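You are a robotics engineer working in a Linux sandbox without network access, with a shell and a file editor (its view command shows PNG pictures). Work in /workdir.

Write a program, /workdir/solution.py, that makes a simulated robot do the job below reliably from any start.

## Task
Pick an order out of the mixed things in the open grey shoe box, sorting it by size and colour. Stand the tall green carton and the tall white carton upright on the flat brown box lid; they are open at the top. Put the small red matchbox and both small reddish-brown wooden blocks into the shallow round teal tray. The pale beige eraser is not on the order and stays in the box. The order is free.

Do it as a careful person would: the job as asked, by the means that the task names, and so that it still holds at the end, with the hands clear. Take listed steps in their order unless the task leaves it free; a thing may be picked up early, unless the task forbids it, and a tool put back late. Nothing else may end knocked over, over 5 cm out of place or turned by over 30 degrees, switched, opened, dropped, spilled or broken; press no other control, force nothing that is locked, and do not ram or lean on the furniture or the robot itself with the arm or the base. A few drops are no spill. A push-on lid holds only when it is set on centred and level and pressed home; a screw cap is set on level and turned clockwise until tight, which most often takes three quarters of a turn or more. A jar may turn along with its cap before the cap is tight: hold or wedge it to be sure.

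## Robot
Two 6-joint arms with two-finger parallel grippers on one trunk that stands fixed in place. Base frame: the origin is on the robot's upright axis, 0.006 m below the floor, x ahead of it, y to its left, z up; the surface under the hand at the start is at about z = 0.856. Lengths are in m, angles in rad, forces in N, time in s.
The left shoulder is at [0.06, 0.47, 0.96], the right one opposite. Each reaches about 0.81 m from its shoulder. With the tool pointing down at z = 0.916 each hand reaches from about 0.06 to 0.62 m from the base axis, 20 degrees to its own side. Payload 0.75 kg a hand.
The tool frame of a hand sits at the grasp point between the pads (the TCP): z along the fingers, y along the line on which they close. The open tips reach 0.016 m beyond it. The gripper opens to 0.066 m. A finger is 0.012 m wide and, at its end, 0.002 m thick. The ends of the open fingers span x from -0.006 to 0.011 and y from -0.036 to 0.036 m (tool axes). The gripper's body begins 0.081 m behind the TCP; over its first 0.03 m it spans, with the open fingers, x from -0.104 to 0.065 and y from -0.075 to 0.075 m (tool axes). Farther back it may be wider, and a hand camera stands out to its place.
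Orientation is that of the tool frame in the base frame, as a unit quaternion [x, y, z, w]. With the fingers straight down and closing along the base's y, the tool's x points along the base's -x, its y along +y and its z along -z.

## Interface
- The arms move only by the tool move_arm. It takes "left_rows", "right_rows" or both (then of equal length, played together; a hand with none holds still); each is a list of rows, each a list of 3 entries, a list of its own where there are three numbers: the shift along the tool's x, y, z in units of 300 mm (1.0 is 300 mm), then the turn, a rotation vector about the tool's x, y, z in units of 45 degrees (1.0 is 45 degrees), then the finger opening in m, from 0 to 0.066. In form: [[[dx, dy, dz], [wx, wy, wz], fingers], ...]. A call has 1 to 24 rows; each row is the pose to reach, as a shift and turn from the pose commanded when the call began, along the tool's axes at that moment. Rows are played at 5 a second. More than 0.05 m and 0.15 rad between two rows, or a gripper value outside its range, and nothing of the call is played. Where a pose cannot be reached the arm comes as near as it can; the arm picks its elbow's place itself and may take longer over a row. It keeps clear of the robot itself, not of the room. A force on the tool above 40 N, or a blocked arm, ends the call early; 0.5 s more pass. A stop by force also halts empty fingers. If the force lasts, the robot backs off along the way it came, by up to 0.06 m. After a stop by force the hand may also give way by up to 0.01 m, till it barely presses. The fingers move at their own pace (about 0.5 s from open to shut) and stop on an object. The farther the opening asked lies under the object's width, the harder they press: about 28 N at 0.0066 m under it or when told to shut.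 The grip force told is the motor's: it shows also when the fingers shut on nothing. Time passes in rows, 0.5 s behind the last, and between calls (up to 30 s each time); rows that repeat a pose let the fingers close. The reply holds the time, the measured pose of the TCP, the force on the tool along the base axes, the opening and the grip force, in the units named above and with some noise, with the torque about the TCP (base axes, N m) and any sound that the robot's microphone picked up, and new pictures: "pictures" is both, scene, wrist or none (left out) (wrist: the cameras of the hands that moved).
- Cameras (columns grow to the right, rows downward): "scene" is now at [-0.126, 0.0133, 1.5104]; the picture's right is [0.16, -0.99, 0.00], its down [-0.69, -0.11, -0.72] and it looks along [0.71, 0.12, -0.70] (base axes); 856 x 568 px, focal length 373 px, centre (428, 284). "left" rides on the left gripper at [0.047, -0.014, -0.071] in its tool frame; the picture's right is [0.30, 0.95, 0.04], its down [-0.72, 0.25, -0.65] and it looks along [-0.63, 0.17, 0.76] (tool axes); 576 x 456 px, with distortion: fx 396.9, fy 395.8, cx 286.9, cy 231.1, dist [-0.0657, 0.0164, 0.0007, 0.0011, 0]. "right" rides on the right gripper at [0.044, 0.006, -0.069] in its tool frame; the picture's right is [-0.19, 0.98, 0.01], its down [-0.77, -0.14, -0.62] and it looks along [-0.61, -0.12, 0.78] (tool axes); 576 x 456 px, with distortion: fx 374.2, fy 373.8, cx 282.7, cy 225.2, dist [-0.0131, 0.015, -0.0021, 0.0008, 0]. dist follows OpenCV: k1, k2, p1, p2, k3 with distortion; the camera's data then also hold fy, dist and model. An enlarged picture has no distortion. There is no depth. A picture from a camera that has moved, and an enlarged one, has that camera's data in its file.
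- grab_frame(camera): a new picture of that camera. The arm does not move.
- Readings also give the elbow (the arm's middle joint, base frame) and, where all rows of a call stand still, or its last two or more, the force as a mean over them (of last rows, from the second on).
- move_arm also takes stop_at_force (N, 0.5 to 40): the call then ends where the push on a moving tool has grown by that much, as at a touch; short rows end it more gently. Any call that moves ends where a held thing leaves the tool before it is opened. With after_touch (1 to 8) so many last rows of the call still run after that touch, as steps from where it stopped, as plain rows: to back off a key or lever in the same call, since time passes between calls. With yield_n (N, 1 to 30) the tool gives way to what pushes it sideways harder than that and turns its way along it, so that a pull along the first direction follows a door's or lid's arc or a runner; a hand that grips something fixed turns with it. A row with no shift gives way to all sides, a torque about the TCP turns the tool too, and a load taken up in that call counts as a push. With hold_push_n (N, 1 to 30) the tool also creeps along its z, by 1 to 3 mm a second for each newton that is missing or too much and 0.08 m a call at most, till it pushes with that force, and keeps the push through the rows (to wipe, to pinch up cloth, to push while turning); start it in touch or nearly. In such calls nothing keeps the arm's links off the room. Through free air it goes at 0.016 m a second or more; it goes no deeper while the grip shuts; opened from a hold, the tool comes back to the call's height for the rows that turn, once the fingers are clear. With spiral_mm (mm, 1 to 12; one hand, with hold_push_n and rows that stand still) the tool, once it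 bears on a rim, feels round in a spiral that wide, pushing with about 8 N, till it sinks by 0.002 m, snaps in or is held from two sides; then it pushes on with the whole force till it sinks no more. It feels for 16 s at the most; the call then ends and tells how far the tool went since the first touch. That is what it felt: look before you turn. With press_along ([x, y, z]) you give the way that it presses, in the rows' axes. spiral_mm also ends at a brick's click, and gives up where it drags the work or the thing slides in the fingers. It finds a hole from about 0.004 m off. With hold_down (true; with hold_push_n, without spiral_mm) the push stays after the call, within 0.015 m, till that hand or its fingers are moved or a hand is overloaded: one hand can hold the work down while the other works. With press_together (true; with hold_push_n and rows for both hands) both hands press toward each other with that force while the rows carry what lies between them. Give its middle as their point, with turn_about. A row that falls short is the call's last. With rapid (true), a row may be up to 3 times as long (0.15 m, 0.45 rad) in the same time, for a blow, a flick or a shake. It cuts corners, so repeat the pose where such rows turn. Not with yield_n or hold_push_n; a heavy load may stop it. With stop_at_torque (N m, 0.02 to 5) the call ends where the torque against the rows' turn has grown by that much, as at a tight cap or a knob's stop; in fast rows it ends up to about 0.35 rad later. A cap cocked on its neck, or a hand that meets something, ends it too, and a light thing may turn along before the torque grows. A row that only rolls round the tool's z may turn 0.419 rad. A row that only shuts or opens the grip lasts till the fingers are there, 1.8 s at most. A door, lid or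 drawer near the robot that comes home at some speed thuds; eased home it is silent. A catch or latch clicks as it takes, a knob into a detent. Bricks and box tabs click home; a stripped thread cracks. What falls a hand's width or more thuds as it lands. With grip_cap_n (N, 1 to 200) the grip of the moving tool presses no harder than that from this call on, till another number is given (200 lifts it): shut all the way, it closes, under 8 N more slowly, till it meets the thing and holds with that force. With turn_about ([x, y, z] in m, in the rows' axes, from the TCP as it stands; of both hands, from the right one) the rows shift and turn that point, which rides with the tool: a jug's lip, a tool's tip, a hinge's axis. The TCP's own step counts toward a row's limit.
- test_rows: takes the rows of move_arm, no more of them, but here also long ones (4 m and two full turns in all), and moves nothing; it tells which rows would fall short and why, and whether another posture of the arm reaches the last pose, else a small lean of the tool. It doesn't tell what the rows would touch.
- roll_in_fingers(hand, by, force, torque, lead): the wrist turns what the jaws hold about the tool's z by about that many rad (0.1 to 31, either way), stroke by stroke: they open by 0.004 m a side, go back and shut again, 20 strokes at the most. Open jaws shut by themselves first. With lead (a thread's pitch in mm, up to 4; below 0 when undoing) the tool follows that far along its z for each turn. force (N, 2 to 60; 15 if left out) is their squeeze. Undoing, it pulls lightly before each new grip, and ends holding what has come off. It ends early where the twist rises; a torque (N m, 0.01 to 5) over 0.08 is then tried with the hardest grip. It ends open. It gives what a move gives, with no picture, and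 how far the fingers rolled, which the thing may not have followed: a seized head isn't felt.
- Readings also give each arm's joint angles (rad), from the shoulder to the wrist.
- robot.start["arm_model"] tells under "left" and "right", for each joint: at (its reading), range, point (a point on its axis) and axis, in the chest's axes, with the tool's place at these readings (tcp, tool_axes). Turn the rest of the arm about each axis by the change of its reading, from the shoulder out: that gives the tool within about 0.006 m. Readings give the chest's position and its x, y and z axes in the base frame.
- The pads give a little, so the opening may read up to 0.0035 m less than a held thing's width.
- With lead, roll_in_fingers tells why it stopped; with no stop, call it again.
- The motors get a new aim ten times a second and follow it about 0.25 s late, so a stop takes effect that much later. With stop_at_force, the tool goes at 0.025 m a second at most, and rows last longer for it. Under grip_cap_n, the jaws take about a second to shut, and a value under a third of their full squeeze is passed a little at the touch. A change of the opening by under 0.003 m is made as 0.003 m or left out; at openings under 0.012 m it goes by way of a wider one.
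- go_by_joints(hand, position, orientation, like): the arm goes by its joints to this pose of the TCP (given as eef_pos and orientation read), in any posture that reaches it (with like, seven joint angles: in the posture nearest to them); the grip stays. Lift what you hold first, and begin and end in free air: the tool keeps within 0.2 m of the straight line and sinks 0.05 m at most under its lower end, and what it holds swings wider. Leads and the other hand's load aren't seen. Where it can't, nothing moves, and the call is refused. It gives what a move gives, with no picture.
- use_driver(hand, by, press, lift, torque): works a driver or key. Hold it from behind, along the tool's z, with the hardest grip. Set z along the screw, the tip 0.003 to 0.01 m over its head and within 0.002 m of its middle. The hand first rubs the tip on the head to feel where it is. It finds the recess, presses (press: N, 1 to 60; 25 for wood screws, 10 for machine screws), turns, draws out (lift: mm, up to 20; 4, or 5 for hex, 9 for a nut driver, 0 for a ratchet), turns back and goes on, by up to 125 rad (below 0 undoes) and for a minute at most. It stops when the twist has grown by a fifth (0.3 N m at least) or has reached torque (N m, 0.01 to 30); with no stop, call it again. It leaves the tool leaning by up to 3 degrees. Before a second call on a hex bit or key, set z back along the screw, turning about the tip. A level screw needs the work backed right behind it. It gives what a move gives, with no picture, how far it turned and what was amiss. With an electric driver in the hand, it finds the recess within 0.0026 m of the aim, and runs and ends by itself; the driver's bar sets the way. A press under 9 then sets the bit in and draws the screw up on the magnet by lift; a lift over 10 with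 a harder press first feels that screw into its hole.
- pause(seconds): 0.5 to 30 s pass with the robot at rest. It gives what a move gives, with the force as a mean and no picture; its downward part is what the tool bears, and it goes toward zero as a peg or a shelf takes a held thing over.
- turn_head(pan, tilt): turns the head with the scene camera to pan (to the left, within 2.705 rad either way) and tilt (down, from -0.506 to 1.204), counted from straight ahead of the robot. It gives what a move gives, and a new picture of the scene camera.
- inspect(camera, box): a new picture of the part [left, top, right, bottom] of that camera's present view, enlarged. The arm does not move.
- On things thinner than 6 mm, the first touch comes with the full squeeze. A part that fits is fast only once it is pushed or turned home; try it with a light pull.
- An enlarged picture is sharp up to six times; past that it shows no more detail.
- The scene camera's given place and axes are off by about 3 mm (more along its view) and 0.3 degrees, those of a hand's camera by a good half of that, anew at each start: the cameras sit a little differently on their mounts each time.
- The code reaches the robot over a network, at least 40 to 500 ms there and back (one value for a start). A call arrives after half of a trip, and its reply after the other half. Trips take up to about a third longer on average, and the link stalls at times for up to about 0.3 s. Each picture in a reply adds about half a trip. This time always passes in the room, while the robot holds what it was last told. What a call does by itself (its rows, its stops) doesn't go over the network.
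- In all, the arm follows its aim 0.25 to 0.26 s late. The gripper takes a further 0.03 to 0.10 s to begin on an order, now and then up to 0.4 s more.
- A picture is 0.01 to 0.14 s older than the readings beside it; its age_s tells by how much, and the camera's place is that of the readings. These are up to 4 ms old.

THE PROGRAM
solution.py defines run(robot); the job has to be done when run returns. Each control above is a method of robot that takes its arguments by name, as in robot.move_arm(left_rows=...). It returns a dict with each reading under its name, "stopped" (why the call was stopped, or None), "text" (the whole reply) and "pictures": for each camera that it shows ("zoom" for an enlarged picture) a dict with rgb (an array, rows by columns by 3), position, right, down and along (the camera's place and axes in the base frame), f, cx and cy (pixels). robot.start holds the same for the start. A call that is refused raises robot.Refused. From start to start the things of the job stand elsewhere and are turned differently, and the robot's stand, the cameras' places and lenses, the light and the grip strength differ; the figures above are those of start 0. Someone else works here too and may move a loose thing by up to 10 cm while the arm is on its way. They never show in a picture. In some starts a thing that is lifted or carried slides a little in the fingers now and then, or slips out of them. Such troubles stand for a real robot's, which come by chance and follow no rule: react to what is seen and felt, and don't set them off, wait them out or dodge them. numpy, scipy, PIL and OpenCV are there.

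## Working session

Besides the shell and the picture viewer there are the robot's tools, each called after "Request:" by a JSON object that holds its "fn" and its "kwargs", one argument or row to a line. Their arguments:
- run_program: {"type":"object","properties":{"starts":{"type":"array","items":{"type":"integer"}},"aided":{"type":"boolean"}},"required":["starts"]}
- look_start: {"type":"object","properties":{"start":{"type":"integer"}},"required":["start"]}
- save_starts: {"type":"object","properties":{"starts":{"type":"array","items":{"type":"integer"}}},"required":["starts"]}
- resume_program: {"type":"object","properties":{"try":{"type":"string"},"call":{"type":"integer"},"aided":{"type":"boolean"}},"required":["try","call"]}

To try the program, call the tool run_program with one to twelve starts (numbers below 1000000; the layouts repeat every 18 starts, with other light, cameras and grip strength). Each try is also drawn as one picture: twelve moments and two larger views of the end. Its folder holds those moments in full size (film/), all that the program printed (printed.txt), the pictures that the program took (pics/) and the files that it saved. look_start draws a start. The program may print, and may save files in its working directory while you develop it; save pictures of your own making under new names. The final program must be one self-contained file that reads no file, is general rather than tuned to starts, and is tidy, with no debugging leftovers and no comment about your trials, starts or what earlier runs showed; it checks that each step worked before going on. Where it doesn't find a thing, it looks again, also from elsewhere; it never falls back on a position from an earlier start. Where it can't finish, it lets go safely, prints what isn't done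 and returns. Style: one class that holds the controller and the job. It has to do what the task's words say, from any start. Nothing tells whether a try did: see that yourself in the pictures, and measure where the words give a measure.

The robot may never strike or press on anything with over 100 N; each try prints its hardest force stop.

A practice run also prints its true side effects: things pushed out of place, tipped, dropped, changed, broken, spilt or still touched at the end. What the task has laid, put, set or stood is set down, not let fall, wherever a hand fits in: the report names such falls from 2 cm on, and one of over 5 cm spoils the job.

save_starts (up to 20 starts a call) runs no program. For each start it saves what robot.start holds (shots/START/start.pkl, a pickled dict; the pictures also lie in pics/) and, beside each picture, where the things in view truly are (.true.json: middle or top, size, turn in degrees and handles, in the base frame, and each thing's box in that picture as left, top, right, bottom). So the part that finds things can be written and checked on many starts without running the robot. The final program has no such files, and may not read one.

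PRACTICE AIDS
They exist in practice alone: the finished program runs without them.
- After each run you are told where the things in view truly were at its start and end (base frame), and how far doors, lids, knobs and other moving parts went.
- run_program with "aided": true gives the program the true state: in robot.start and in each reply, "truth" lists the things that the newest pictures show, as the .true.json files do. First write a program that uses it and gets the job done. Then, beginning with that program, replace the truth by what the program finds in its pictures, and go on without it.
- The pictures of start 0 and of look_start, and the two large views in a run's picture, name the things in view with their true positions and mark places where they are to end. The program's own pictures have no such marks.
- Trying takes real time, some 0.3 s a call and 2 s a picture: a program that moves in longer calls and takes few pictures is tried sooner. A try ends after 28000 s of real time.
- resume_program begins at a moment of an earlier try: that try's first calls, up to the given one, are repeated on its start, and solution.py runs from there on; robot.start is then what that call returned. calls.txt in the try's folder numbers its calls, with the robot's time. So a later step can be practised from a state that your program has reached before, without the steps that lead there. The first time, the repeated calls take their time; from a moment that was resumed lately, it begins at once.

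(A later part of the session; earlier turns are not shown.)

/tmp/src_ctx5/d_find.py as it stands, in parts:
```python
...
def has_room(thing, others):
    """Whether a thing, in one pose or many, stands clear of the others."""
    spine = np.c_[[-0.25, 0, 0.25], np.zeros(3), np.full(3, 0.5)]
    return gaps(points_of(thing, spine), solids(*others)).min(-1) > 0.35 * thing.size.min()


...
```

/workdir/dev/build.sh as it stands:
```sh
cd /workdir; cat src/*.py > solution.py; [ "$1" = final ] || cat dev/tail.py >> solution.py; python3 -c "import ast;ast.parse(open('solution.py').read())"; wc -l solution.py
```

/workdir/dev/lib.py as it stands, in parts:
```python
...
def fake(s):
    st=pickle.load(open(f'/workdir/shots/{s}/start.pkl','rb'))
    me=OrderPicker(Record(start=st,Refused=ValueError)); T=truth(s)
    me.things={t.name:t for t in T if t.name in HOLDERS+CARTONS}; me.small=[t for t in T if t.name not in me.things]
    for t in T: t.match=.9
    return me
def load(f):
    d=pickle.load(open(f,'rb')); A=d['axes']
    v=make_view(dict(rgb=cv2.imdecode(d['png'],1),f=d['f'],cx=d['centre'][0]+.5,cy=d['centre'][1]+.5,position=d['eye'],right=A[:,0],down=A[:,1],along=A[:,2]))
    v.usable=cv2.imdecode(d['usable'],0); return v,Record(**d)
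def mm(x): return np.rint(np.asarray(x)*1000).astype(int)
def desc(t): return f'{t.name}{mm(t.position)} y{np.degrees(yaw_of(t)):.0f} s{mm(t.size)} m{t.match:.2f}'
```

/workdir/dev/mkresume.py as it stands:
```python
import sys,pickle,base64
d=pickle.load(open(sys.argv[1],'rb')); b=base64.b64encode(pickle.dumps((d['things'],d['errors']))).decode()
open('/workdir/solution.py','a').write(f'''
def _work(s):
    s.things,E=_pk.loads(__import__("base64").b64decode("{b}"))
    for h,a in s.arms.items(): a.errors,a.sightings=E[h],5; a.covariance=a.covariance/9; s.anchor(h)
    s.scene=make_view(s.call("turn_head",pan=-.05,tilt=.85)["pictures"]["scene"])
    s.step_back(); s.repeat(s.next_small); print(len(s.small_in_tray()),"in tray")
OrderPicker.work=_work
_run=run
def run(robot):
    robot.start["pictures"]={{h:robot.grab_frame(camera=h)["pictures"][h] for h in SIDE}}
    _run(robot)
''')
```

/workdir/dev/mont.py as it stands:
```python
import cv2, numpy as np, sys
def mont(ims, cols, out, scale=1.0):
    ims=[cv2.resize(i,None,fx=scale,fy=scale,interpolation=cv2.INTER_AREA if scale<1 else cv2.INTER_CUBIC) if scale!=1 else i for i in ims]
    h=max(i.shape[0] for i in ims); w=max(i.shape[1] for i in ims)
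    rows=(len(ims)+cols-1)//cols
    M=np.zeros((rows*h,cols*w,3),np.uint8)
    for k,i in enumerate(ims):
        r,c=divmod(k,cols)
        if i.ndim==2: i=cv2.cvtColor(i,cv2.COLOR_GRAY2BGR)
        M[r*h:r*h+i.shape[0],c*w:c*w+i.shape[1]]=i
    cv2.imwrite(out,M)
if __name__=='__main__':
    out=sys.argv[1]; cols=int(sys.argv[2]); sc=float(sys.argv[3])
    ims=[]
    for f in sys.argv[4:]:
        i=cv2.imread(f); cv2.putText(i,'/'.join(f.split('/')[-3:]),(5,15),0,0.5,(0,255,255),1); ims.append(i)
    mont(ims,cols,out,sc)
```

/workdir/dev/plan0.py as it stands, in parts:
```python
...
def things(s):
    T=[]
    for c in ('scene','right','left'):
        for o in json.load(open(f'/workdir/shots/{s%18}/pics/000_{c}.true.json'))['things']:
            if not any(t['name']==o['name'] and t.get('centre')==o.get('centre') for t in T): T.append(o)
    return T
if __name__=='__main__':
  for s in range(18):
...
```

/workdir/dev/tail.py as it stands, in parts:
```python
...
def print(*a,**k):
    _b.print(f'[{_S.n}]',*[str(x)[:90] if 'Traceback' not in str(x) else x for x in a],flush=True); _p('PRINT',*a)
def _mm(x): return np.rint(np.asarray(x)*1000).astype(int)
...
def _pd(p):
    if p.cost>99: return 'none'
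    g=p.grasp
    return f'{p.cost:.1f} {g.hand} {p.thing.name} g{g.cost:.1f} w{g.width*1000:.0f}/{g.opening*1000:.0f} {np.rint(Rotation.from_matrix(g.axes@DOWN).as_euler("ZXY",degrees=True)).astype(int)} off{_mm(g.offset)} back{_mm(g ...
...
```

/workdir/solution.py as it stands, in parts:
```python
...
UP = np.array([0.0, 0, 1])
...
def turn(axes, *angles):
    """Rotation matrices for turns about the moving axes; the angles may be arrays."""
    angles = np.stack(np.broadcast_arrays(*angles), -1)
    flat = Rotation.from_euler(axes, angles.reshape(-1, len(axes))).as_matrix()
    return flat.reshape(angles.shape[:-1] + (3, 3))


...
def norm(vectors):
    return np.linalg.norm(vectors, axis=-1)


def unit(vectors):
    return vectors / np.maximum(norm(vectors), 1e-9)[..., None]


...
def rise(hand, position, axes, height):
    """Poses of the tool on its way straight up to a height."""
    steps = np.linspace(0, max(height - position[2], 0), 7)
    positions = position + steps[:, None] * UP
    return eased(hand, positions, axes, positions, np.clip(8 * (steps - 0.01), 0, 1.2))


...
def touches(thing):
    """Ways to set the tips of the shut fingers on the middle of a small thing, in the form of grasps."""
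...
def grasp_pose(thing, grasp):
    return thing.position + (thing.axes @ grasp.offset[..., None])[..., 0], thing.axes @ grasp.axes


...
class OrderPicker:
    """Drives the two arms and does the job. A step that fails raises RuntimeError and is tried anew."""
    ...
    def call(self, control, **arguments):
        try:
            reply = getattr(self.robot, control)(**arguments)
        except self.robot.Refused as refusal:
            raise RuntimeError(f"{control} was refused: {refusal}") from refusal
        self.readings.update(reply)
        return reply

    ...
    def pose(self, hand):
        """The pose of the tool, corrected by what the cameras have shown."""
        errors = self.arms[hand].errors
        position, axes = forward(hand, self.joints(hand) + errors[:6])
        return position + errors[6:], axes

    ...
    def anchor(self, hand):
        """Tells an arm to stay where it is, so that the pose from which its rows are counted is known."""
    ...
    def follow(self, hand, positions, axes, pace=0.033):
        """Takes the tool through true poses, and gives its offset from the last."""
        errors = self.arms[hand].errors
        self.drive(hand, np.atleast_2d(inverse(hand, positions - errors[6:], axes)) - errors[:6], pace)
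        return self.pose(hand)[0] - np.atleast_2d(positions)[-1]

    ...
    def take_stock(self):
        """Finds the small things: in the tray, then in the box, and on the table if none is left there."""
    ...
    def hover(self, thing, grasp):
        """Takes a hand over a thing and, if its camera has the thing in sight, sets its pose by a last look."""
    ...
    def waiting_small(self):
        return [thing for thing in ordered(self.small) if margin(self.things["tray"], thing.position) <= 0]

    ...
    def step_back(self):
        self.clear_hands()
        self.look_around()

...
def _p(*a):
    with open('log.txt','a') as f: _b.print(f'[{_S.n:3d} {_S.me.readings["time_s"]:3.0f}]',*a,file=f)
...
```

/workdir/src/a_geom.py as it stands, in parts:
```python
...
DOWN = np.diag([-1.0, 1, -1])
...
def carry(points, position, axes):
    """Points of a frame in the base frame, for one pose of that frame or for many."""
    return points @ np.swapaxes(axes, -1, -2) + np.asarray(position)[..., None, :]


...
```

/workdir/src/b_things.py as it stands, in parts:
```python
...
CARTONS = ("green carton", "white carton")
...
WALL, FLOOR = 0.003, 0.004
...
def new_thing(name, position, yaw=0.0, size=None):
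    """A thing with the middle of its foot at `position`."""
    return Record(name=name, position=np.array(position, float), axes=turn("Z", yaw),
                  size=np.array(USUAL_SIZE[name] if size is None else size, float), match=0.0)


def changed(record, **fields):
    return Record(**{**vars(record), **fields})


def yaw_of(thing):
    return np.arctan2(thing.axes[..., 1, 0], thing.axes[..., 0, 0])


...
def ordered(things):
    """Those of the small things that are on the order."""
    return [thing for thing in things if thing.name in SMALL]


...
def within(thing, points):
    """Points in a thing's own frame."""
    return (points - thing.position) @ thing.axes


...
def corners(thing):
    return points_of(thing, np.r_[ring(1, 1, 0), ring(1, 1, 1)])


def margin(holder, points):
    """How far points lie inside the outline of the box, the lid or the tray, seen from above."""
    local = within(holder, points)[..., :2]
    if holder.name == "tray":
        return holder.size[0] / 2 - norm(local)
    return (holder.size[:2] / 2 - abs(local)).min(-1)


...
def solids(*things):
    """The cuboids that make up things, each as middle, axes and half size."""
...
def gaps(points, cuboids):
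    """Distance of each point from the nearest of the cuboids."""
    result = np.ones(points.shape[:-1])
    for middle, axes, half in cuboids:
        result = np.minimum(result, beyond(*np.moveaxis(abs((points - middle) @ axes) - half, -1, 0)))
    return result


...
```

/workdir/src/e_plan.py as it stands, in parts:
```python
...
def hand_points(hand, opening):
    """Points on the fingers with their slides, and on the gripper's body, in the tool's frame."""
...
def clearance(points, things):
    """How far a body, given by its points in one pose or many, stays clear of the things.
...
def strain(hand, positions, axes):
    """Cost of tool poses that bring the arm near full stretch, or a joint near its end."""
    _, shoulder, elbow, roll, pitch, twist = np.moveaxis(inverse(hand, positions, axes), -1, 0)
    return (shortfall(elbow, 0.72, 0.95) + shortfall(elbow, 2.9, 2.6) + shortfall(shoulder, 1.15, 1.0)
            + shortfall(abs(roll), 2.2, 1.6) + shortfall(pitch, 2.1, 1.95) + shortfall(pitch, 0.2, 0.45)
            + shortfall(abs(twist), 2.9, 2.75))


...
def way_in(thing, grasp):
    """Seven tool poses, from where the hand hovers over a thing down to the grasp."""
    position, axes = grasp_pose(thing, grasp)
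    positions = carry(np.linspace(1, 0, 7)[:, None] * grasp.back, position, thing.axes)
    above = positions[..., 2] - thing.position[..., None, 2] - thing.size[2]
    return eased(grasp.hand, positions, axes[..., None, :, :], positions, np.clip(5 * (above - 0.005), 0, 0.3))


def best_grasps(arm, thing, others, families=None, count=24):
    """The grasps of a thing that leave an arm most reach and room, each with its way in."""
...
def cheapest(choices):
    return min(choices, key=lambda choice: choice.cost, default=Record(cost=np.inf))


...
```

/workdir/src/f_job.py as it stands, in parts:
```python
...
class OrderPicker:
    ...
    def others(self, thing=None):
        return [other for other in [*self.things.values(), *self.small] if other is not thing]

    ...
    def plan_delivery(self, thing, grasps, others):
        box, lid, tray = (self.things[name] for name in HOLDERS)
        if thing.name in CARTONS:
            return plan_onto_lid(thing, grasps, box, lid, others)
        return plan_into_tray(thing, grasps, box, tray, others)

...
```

View /tmp/m.jpg

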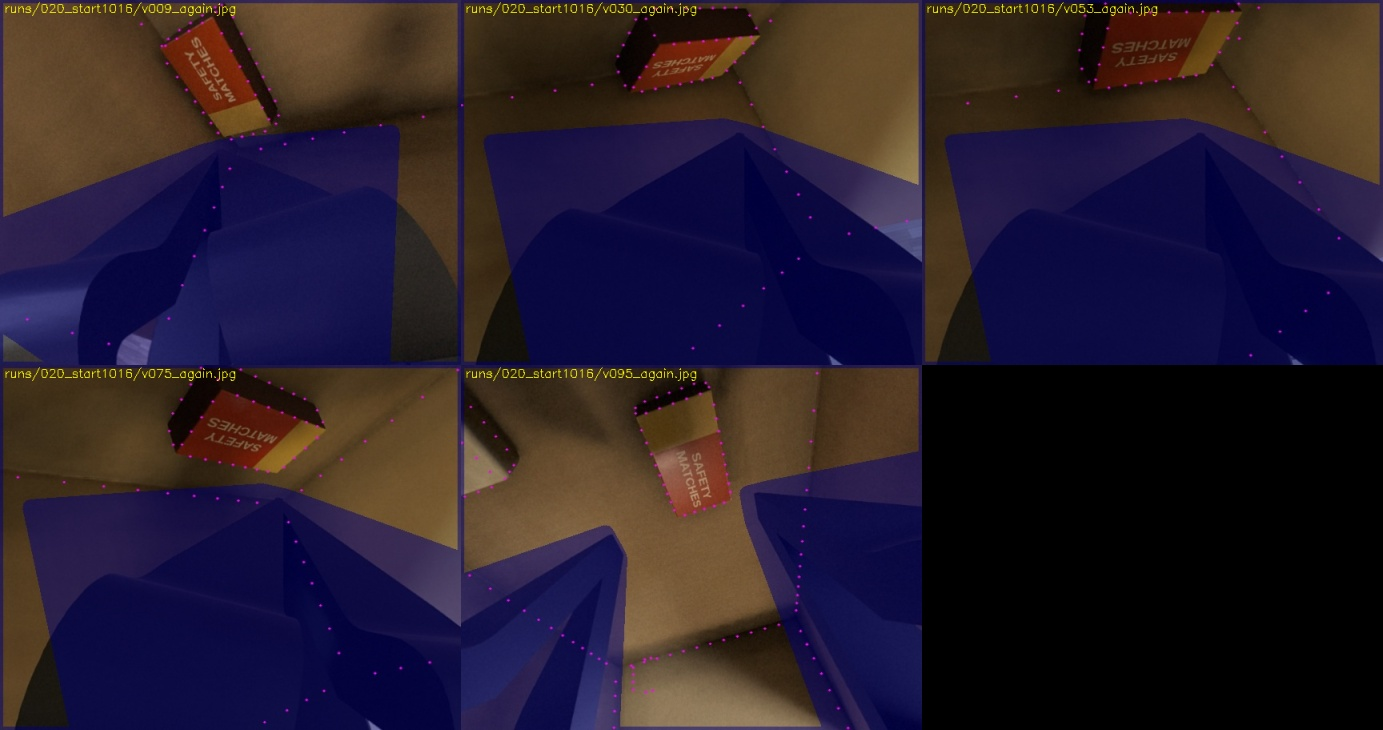

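```bash
cd /workdir && grep "eraser" runs/020_start1016/log.txt; cat > dev/t17.py <<'E'
exec(open('/workdir/dev/lib.py').read())
exec(open('/workdir/dev/tail.py').read().split('def _mm(x)')[1].join(['def _mm(x)','']).split('def _save')[0])
for p,y in (([.404,-.032,.854],-91),([.392,-.042,.854],-91),([.351,-.081,.854],-91)):
    v,d=load(f'/workdir/runs/020_start1016/d092_right.pkl'); me=fake(8); me.things=d.things
    t=new_thing('matchbox',p,np.radians(y),[.054,.031,.014]); me.small=d.small+[t,new_thing('eraser',[.444,-.111,.854],np.radians(84))]
    t0=time.time(); o=me.others(t); G=best_grasps(me.arms['right'],t,o); print(_pd(me.plan_delivery(t,G,o)),time.time()-t0)
    for g in G[:4]:
        P=way_in(t,g); f,b=hand_points('right',g.opening)
        print(round(g.cost,1),np.rint(Rotation.from_matrix(g.axes@DOWN).as_euler("ZXY",degrees=True)),g.sight,strain('right',*P).max().round(1),mm(clearance(carry(f,*P),o)),mm(clearance(carry(b,*P),o)))
print([desc(x) for x in o])
E
python dev/t17.py
```

```text
[  7 427] small: eraser[ 444 -110  854] y84 s[53 27 19] m0.83
[ 24 477] small: eraser[479 -95 854] y-91 s[54 27 20] m0.86
[ 47 547] small: eraser[478 -95 854] y-91 s[53 27 20] m0.86
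[ 70 617] small: eraser[488 -83 854] y-91 s[53 27 19] m0.81
[ 92 687] small: eraser[488 -83 854] y-91 s[53 27 19] m0.84
4.0 right matchbox g3.3 w31/53 [180  10  -8] off[-2  2 21] back[ 0  8 45] -> tray[ 381 -400  853] tw0 1.177161693572998
3.3 [180.  10.  -8.] 0.6666666666666666 0.1 [25 24 23 22 22 22 21] [7 6 5 4 5 6 7]
3.9 [-90.   0.  -8.] 1.0 1.6 [17 16 17 19 22 18 14] [10  4  4  6  8 11  8]
3.9 [-90.   0.  -8.] 1.0 1.6 [17 16 17 19 22 18 14] [10  4  4  6  8 11  8]
4.0 [180.  10.  -8.] 0.5555555555555556 0.1 [30 29 28 27 26 26 26] [7 5 5 4 5 6 7]
5.9 right matchbox g3.8 w54/66 [-90   5  -8] off[-1 -2 20] back[-4  3 46] -> tray[ 381 -400  853] tw0 1.1940710544586182
3.8 [-90.   5.  -8.] 0.8888888888888888 1.3 [16 16 17 18 19 20 20] [16 10  5  5  6  8  7]
3.8 [-90.   5.  -8.] 0.8888888888888888 1.3 [16 16 17 18 19 20 20] [16 10  5  5  6  8  7]
5.1 [-80.   5.  -8.] 1.0 1.6 [13 13 14 15 15 16 16] [16 12  7  4  5  6  6]
5.1 [-80.   5.  -8.] 1.0 1.6 [13 13 14 15 15 16 16] [16 12  7  4  5  6  6]
none 1.2274510860443115
58.5 [-90.  10.  -8.] 1.0 0.0 [ -9 -10 -11 -11 -12 -13 -14] [ 14   5  -2  -3  -3  -6 -12]
58.5 [-90.  10.  -8.] 1.0 0.0 [ -9 -10 -11 -11 -12 -13 -14] [ 14   5  -2  -3  -3  -6 -12]
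74.6 [ -0. -15.   0.] 0.8888888888888888 0.0 [ -5  -7 -10 -13 -15 -17 -19] [ 7  7  7  7  2 -5 -9]
76.5 [-90.  10. -16.] 1.0 0.0 [ -9 -12 -13 -14 -14 -15 -15] [ 21  14   7   1  -6 -11 -17]
['box[446  37 850] y-1 s[221 321 120] m0.82', 'lid[443 356 849] y-4 s[208 308  36] m0.72', 'tray[ 402 -363  849] y0 s[207 207  21] m0.88', 'green carton[448 411 885] y16 s[130  60 206] m0.80', 'white carton[443 268 885] y-5 s[106  44 156] m0.87', 'block[ 444 -360  853] y54 s[48 29 20] m0.88', 'block[ 383 -324  853] y83 s[49 29 20] m0.80', 'eraser[ 444 -111  854] y84 s[55 28 20] m0.00']
```

```bash
cd /workdir
cat > dev/exp_drag.py <<'E'

def _tr(s):
    r=s.call("grab_frame",camera="scene"); T={o['name']:o for o in (r['truth'] if isinstance(r['truth'],list) else sum(r['truth'].values(),[]))}
    return np.array(T['shoe box']['centre'])
def _exp(s,step):
    rng=np.random.default_rng(1)
    for k in range(9):
        s.take_stock(); t=s.waiting_small()[0]; box=s.things['box']; o=s.others(t); er=[x for x in s.small if x.name=='eraser']
        print('STATE thing',_mm(t.position),'eraser',[_mm(e.position) for e in er],'box',_mm(box.position))
        if k==8: break
        hand='right'; g=best_grasps(s.arms[hand],t,o,touches(t))[0]
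        d=unit(box.position+[0,-.04,0]-t.position)*[1,1,0] if norm((box.position+[0,-.04,0]-t.position)[:2])>.03 else turn("Z",rng.uniform(0,6.28))[0]
        s.hover(t,g); s.arms[hand].failed_grasps.pop(); position,axes=grasp_pose(t,g)
        for height in np.arange(0.008,-0.02,-0.003):
            lag=s.follow(hand,position+height*UP,axes,0.006)[2]
            if lag>0.004: break
        contact=height+lag; way=np.linspace(0,1,6)[:,None]*0.035*d; mode=k%2
        print('contact',_mm(contact),'mode',mode,'dir',d[:2].round(1),'g',np.rint(Rotation.from_matrix(g.axes@DOWN).as_euler("ZXY",degrees=True)))
        if mode==0:
            s.follow(hand,position+(contact-.001)*UP,axes,0.005)
            play=s.play; s.play=lambda h,P,A,**kw: play(h,P,A,hold_push_n=1,press_along=(-UP@s.arms[h].command[1]).tolist())
            s.follow(hand,position+(contact-.001)*UP+way,axes,0.003); del s.play; _p(s.readings['text'][:300]); s.anchor(hand)
        else:
            s.follow(hand,position+(contact+.008)*UP,axes,0.005); s.follow(hand,position+(contact-.002)*UP,axes,0.005)
            s.follow(hand,position+(contact-.002)*UP+way,axes,0.005)
        s.follow(hand,*rise(hand,*s.pose(hand),position[2]+0.04),0.01); s.step_back()
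OrderPicker.repeat=_exp
E
bash dev/build.sh; python dev/mkresume.py runs/018_start1016/d180_scene.pkl; cat dev/exp_drag.py >> solution.py
```

```text
1634 solution.py
```

Request:
{"fn": "resume_program", "kwargs": {
  "try": "018_start1016",
  "call": 178
}}

```text
start 1016: the program ran to its end; ended at 470 s after 26 calls; force stops 0; side effects: matchbox is still touched; picture: runs/021_start1016/film.png
truly, at the start (base frame, m): pasta box middle [0.42, 0.125, 0.952], turned -13.0 degrees; box lid middle [0.442, 0.354, 0.864], turned -94.0 degrees; fragrant rice box middle [0.414, 0.048, 0.929], turned 160.0 degrees; matchbox middle [0.355, -0.018, 0.857], turned 78.0 degrees; teal lid top [0.397, -0.364, 0.85], turned -175.0 degrees; cedar block middle [0.412, -0.036, 0.86], turned -158.0 degrees; cedar block middle [0.484, -0.017, 0.86], turned 123.0 degrees; shoe box middle [0.41, 0.01, 0.906], turned -96.0 degrees; suede eraser middle [0.443, -0.114, 0.86], turned -96.0 degrees; left table drawer middle [0.485, 0.182, 0.746], slid to 0.0 (shut 0.0, open 0.32); tub lid middle [0.397, -0.364, 0.857], turned -175.0 degrees; left sneaker's shoelace middle [0.689, 0.066, 0.874]; lace end middle [0.686, -0.095, 0.903]
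truly, at the end (base frame, m): pasta box middle [0.449, 0.409, 0.982], turned 17.0 degrees; box lid middle [0.443, 0.354, 0.864], turned -94.0 degrees; fragrant rice box middle [0.441, 0.265, 0.959], turned 175.0 degrees; matchbox middle [0.33, -0.076, 0.857], turned 84.0 degrees; teal lid top [0.397, -0.364, 0.85], turned -175.0 degrees; cedar block middle [0.443, -0.364, 0.86], turned -127.0 degrees; cedar block middle [0.382, -0.328, 0.86], turned 84.0 degrees; suede eraser middle [0.455, -0.102, 0.86], turned -96.0 degrees; shoe box middle [0.422, 0.022, 0.906], turned -96.0 degrees; tub lid middle [0.397, -0.364, 0.857], turned -175.0 degrees; left table drawer middle [0.485, 0.182, 0.746], slid to 0.0 (shut 0.0, open 0.32); right table drawer middle [0.427, -0.417, 0.746], slid to 0.0 (shut 0.0, open 0.32); left sneaker's shoelace middle [0.689, 0.066, 0.874]; shoe tongue middle [0.712, -0.078, 0.94], turned to -1.1 degrees (shut 0.0, open 60.0); drinking glass middle [0.664, -0.283, 0.901], turned -96.0 degrees; serving spoon middle [0.573, -0.369, 0.913], turned -94.0 degrees
truly, parts that move: left table drawer slides from 0 (shut) to 320 (open) mm: 0 at the start, 0 to 0 on the way, 0 at the end; right table drawer slides from 0 (shut) to 320 (open) mm: 0 at the start, 0 to 0 on the way, 0 at the end; shoe tongue turns from 0 (shut) to 60 (open) degrees: -1.1 at the start, -1.1 to -1.1 on the way, -1.1 at the end
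[7] STATE thing [317 -86 854] eraser [array([ 444, -110,  854])] box [411  12 850]
[18] contact -4 mode 0 dir [0.8 0.5] g [105.  18. -32.]
[24] Traceback (most recent call last):
  File "solution.py", line 1631, in run
    try: OrderPicker(robot).work()
         ~~~~~~~~~~~~~~~~~~~~~~~^^
  File "solution.py", line 1640, in _work
    s.step_back(); s.repeat(s.next_small); print(len(s.small_in_tray()),"in tray")
                   ~~~~~~~~^^^^^^^^^^^^^^
  File "solution.py", line 1667, in _exp
    s.follow(hand,position+(contact-.001)*UP+way,axes,0.003); del s.play; _p(s.readings['text'][:300]); s.anchor(hand)
    ~~~~~~~~^^^^^^^^^^^^^^^^^^^^^^^^^^^^^^^^^^^^^^^^^^^^^^^^
  File "solution.py", line 1595, in g
    _S.me=self; r=f(self,*a,**k); after(self,r,*a,**k); return r
                  ~^^^^^^^^^^^^^
  File "solution.py", line 1119, in follow
    self.drive(hand, np.atleast_2d(inverse(hand, positions - errors[6:], axes)) - errors[:6], pace)
    ~~~~~~~~~~^^^^^^^^^^^^^^^^^^^^^^^^^^^^^^^^^^^^^^^^^^^^^^^^^^^^^^^^^^^^^^^^^^^^^^^^^^^^^^^^^^^^^
  File "solution.py", line 1114, in drive
    raise RuntimeError(f"the {hand} arm stopped: {stop}")
RuntimeError: the right arm stopped: out of reach
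```

```bash
cd /workdir && sed -n 8,32p runs/021_start1016/log.txt | cut -c1-420
```

```text
[  7 427] PRINT STATE thing [317 -86 854] eraser [array([ 444, -110,  854])] box [411  12 850]
[ 11 443]   align [-2  0  1  5  6  3] 0.44
[ 11 443] again matchbox[317 -89 852] y84 s[54 30 14] m0.87 shift [ 0 -3 -2]
[ 12 447]   r [317 -86 891] lag [-1  0 -1] F [-12 -16   0] M -0.26 w 0
[ 13 449]   r [317 -86 888] lag [-1  0 -1] F [-16 -20   0] M -0.07 w 0
[ 14 450]   r [317 -87 885] lag [-1 -1 -1] F [ 8 10  3] M 0.19 w 0
[ 15 452]   r [316 -88 880] lag [-2 -2 -3] F [11 14  3] M 0.21 w 0
[ 16 453]   r [318 -86 882] lag [0 0 1] F [-11 -16   1] M 0.13 w 0
[ 17 455]   r [318 -86 880] lag [0 0 3] F [-13 -16   3] M 0.06 w 0
[ 18 456]   r [318 -86 880] lag [0 0 6] F [-4 -8  9] M 0.29 w 0
[ 18 456] PRINT contact -4 mode 0 dir [0.8 0.5] g [105.  18. -32.]
[ 19 458]   r [318 -86 880] lag [0 0 1] F [-17 -21   3] M -0.25 w 0
[ 22 468] TEXT ['right hand out of reach, approached as far as the arm can: row 6 (row 6: joint 5 at its end (1 is at the shoulder); short by 0.0 m and 0.0 rad)'] [[0.91, 1.13, 0.42, 0.18, 2.2, -2.21]]
[ 23 469] anchor left [ 2  0 -6] 
[ 24 470] anchor right [ -1  -1 -11] 
[ 24 470] PRINT Traceback (most recent call last):
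  File "solution.py", line 1631, in run
    try: OrderPicker(robot).work()
         ~~~~~~~~~~~~~~~~~~~~~~~^^
  File "solution.py", line 1640, in _work
    s.step_back(); s.repeat(s.next_small); print(len(s.small_in_tray()),"in tray")
                   ~~~~~~~~^^^^^^^^^^^^^^
  File "solution.py", line 1667, in _exp
    s.follow(hand,position+(contact-.001)*UP+way,axes,0.003); del s.play; _p(s.readings['text'][:300]); s.anchor(hand)
    ~~~~~~~~^^^^^^^^^^^^^^^^^^^^^^^^^^^^^^^^^^^^^^^^^^^^^^^^
```

```bash
cd /workdir; cat > dev/t13.py <<'E'
exec(open('/workdir/dev/lib.py').read())
exec(open('/workdir/dev/tail.py').read().split('def _mm(x)')[1].join(['def _mm(x)','']).split('def _save')[0])
from multiprocessing import Pool
def setup(k):
    rng=np.random.default_rng(k); me=fake(k%18); box,lid=me.things['box'],me.things['lid']
    for n,y in zip(CARTONS,(.06,-.06)): me.things[n]=changed(me.things[n],position=lid.position+[0,y,.035])
    er=[t for t in me.small if t.name=='eraser']; O=ordered(me.small); t0=O[rng.integers(len(O))]; rest=[x for x in me.small if x is not t0]
    while 1:
        a=rng.uniform(0,2*np.pi); t=changed(t0,position=t0.position+rng.uniform(.05,.1)*np.array([np.cos(a),np.sin(a),0]))
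        if margin(box,corners(t)).min()>.004 and gaps(corners(t),solids(*rest)).min()>.001 and has_room(t,rest): break
    me.small=er+[t]; return me,t,er
def info(k,me,t,er):
    box=me.things['box']; w=(box.size[:2]/2-abs(within(box,corners(t))[:,:2])).min(0)-WALL
    return f"{k} {t.name[:5]} {mm(t.position[:2])} in{mm(within(box,t.position)[:2])} y{int(np.degrees(yaw_of(t)-yaw_of(box)))%180} walls{mm(w)} er{mm(gaps(corners(t),solids(*er)).min())}"
def one(k):
    me,t,er=setup(k); box=me.things['box']
    m=margin(box,corners(t)).min(); g=gaps(corners(t),solids(*er)).min()
    if m>.035 and g>.02: return None
    o=me.others(t); G=best_grasps(me.arms['right'],t,o)
    return k,info(k,me,t,er),np.array([cheapest(G).cost,me.plan_delivery(t,G,o).cost])
if __name__=='__main__' and 't13' in sys.argv[0]:
    with Pool(2) as P: R=P.map(one,range(1080),5)
    R=[r for r in R if r]; c=np.array([r[-1] for r in R]); print(len(R),[(x,int((c[:,1]>x).sum())) for x in (2,3,4,6,10,16,99)])
    pickle.dump([r[0] for r in R if r[-1][1]>7],open('/workdir/dev/hard.pkl','wb'))
    for r in R:
        if r[-1][1]>7: print(*r[1:])
E
time OMP_NUM_THREADS=1 python dev/t13.py
```

```text
513 [(2, 173), (3, 127), (4, 95), (6, 67), (10, 52), (16, 43), (99, 26)]
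53 match [ 273 -274] in[ -65 -106] y90 walls[28 27] er83 [13.1 18.3]
69 match [343 -56] in[ -66 -113] y89 walls[27 20] er84 [22.7 27.6]
75 block [ 446 -263] in[  79 -128] y100 walls[10  2] er2 [32.5  inf]
85 block [ 437 -117] in[ -45 -122] y89 walls[45  8] er60 [8.  9.5]
99 block [ 331 -116] in[ -80 -115] y57 walls[ 2 15] er85 [ 4.1 11.8]
151 block [ 257 -222] in[ -77 -119] y98 walls[12 11] er88 [ 5.4 17.6]
157 match [ 452 -106] in[ -30 -112] y120 walls[52 16] er35 [12.2 13.2]
161 match [ 276 -270] in[ -63 -101] y90 walls[30 31] er80 [5.4 8.2]
175 block [385  25] in[-85  24] y89 walls[  6 106] er135 [39.3  inf]
186 match [ 319 -217] in[ -77 -118] y90 walls[14 11] er93 [39.9  inf]
195 match [325  93] in[-76  37] y89 walls[17 95] er141 [27.8  inf]
208 block [ 314 -182] in[ -87 -103] y82 walls[ 4 29] er102 [ 4.3 10.6]
213 match [331 -51] in[ -78 -107] y89 walls[15 26] er96 [38.2  inf]
217 block [ 270 -131] in[ -86 -109] y84 walls[ 5 22] er99 [ 5.4 19. ]
264 match [ 412 -210] in[  82 -110] y84 walls[ 9 21] er7 [12.3 13.7]
268 block [ 315 -198] in[ -91 -105] y90 walls[ 1 27] er109 [ 4.3 17.3]
307 block [ 269 -149] in[ -86 -127] y84 walls[5 4] er99 [29.7  inf]
360 block [335 -64] in[-91 -98] y93 walls[ 1 36] er107 [18.3 22.9]
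385 block [ 263 -217] in[ -71 -113] y98 walls[18 17] er82 [3.9 7.1]
389 match [ 303 -238] in[ -88 -103] y94 walls[ 3 27] er102 [ 14.7 164.7]
391 match [555 -85] in[  75 -100] y120 walls[ 7 28] er7 [33.5  inf]
411 match [315 -24] in[-92 -79] y89 walls[ 1 54] er110 [ 4.3 10.3]
416 block [ 454 -246] in[  76 -121] y91 walls[14  9] er1 [33.2  inf]
422 match [328 -83] in[ -72 -101] y84 walls[17 27] er87 [35.2  inf]
440 match [330  37] in[-83  18] y84 walls[  6 110] er130 [12.  29.7]
458 match [334  32] in[-78  14] y84 walls[ 11 114] er124 [3.7 7. ]
481 block [557 -81] in[ 77 -96] y104 walls[ 8 31] er9 [33.2  inf]
483 match [320  84] in[-82  28] y89 walls[ 11 105] er138 [46.1  inf]
504 block [342 -77] in[ -82 -110] y93 walls[10 24] er99 [24.8  inf]
535 match [ 445 -111] in[ -37 -117] y120 walls[45 12] er43 [ 7.4 10. ]
545 block [ 303 -148] in[ -76 -106] y113 walls[ 8 23] er84 [ 1.6 10.2]
591 match [316  65] in[-87  10] y89 walls[  6 123] er130 [62.4  inf]
593 match [ 353 -281] in[  14 -110] y90 walls[79 22] er3 [24.2  inf]
607 block [ 431 -118] in[ -52 -122] y89 walls[39  8] er66 [ 8.2 10.5]
612 block [354  66] in[-80  33] y93 walls[ 12 100] er142 [ 9.5 19. ]
619 block [ 404 -210] in[  70 -104] y107 walls[15 24] er7 [31. inf]
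627 block [418 -64] in[   8 -125] y93 walls[82  6] er7 [7.9 8.2]
661 match [555 -69] in[ 76 -84] y120 walls[ 6 44] er17 [19.7 32.3]
668 block [ 388 -243] in[  11 -115] y91 walls[80 15] er3 [11.6 11.6]
677 match [ 327 -247] in[ -64 -113] y94 walls[27 17] er78 [22.7  inf]
682 block [ 319 -198] in[ -86 -106] y90 walls[ 6 27] er104 [ 3.8 17.7]
695 match [ 320 -258] in[ -71 -123] y94 walls[19  7] er85 [38.8  inf]
697 block [ 400 -123] in[ -83 -125] y89 walls[8 5] er97 [29.3  inf]
717 match [336 -61] in[ -73 -117] y89 walls[20 16] er91 [33.9  inf]
732 match [ 255 -221] in[ -76 -118] y84 walls[15 13] er89 [ 6.3 27.3]
733 block [ 395 -125] in[ -88 -126] y89 walls[3 4] er102 [42.9  inf]
751 block [ 415 -117] in[ -67 -119] y89 walls[23 11] er82 [17.6 25.8]
775 block [ 266 -145] in[ -89 -124] y84 walls[1 7] er102 [40.1  inf]
787 block [ 397 -106] in[ -84 -107] y89 walls[ 6 23] er99 [33.8  inf]
835 block [ 263 -217] in[ -71 -113] y98 walls[18 17] er82 [3.9 7. ]
897 match [332  95] in[-69  38] y89 walls[24 94] er137 [6.3 7.9]
903 block [ 287 -248] in[ -81 -122] y78 walls[7 8] er92 [ 6.  22.4]
918 block [352  75] in[-83  42] y93 walls[ 9 91] er150 [18.  37.1]
944 match [317 -77] in[-83 -96] y84 walls[ 6 32] er99 [29.5  inf]
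954 block [349  60] in[-86  27] y93 walls[  7 106] er141 [26.8  inf]
962 match [330  38] in[-82  19] y84 walls[  7 109] er131 [10.7 27.6]
966 block [ 243 -207] in[ -88 -104] y86 walls[ 2 25] er101 [5.3 7.4]
980 match [359  72] in[-57  56] y84 walls[32 72] er142 [7.7 9.1]
991 block [ 370 -156] in[  15 -129] y94 walls[76  3] er2 [14.8 14.8]
1021 match [557 -76] in[ 78 -91] y120 walls[ 5 37] er16 [35. inf]
1023 match [348 -74] in[ -62 -131] y89 walls[32  2] er79 [23.6 51.4]
1041 block [326  81] in[-76  25] y93 walls[ 15 106] er129 [5.9 8.8]
1053 match [314  47] in[-76  48] y90 walls[16 84] er149 [ 5.3 16.1]
real	7m12.884s
user	14m4.156s
sys	0m12.064s
```

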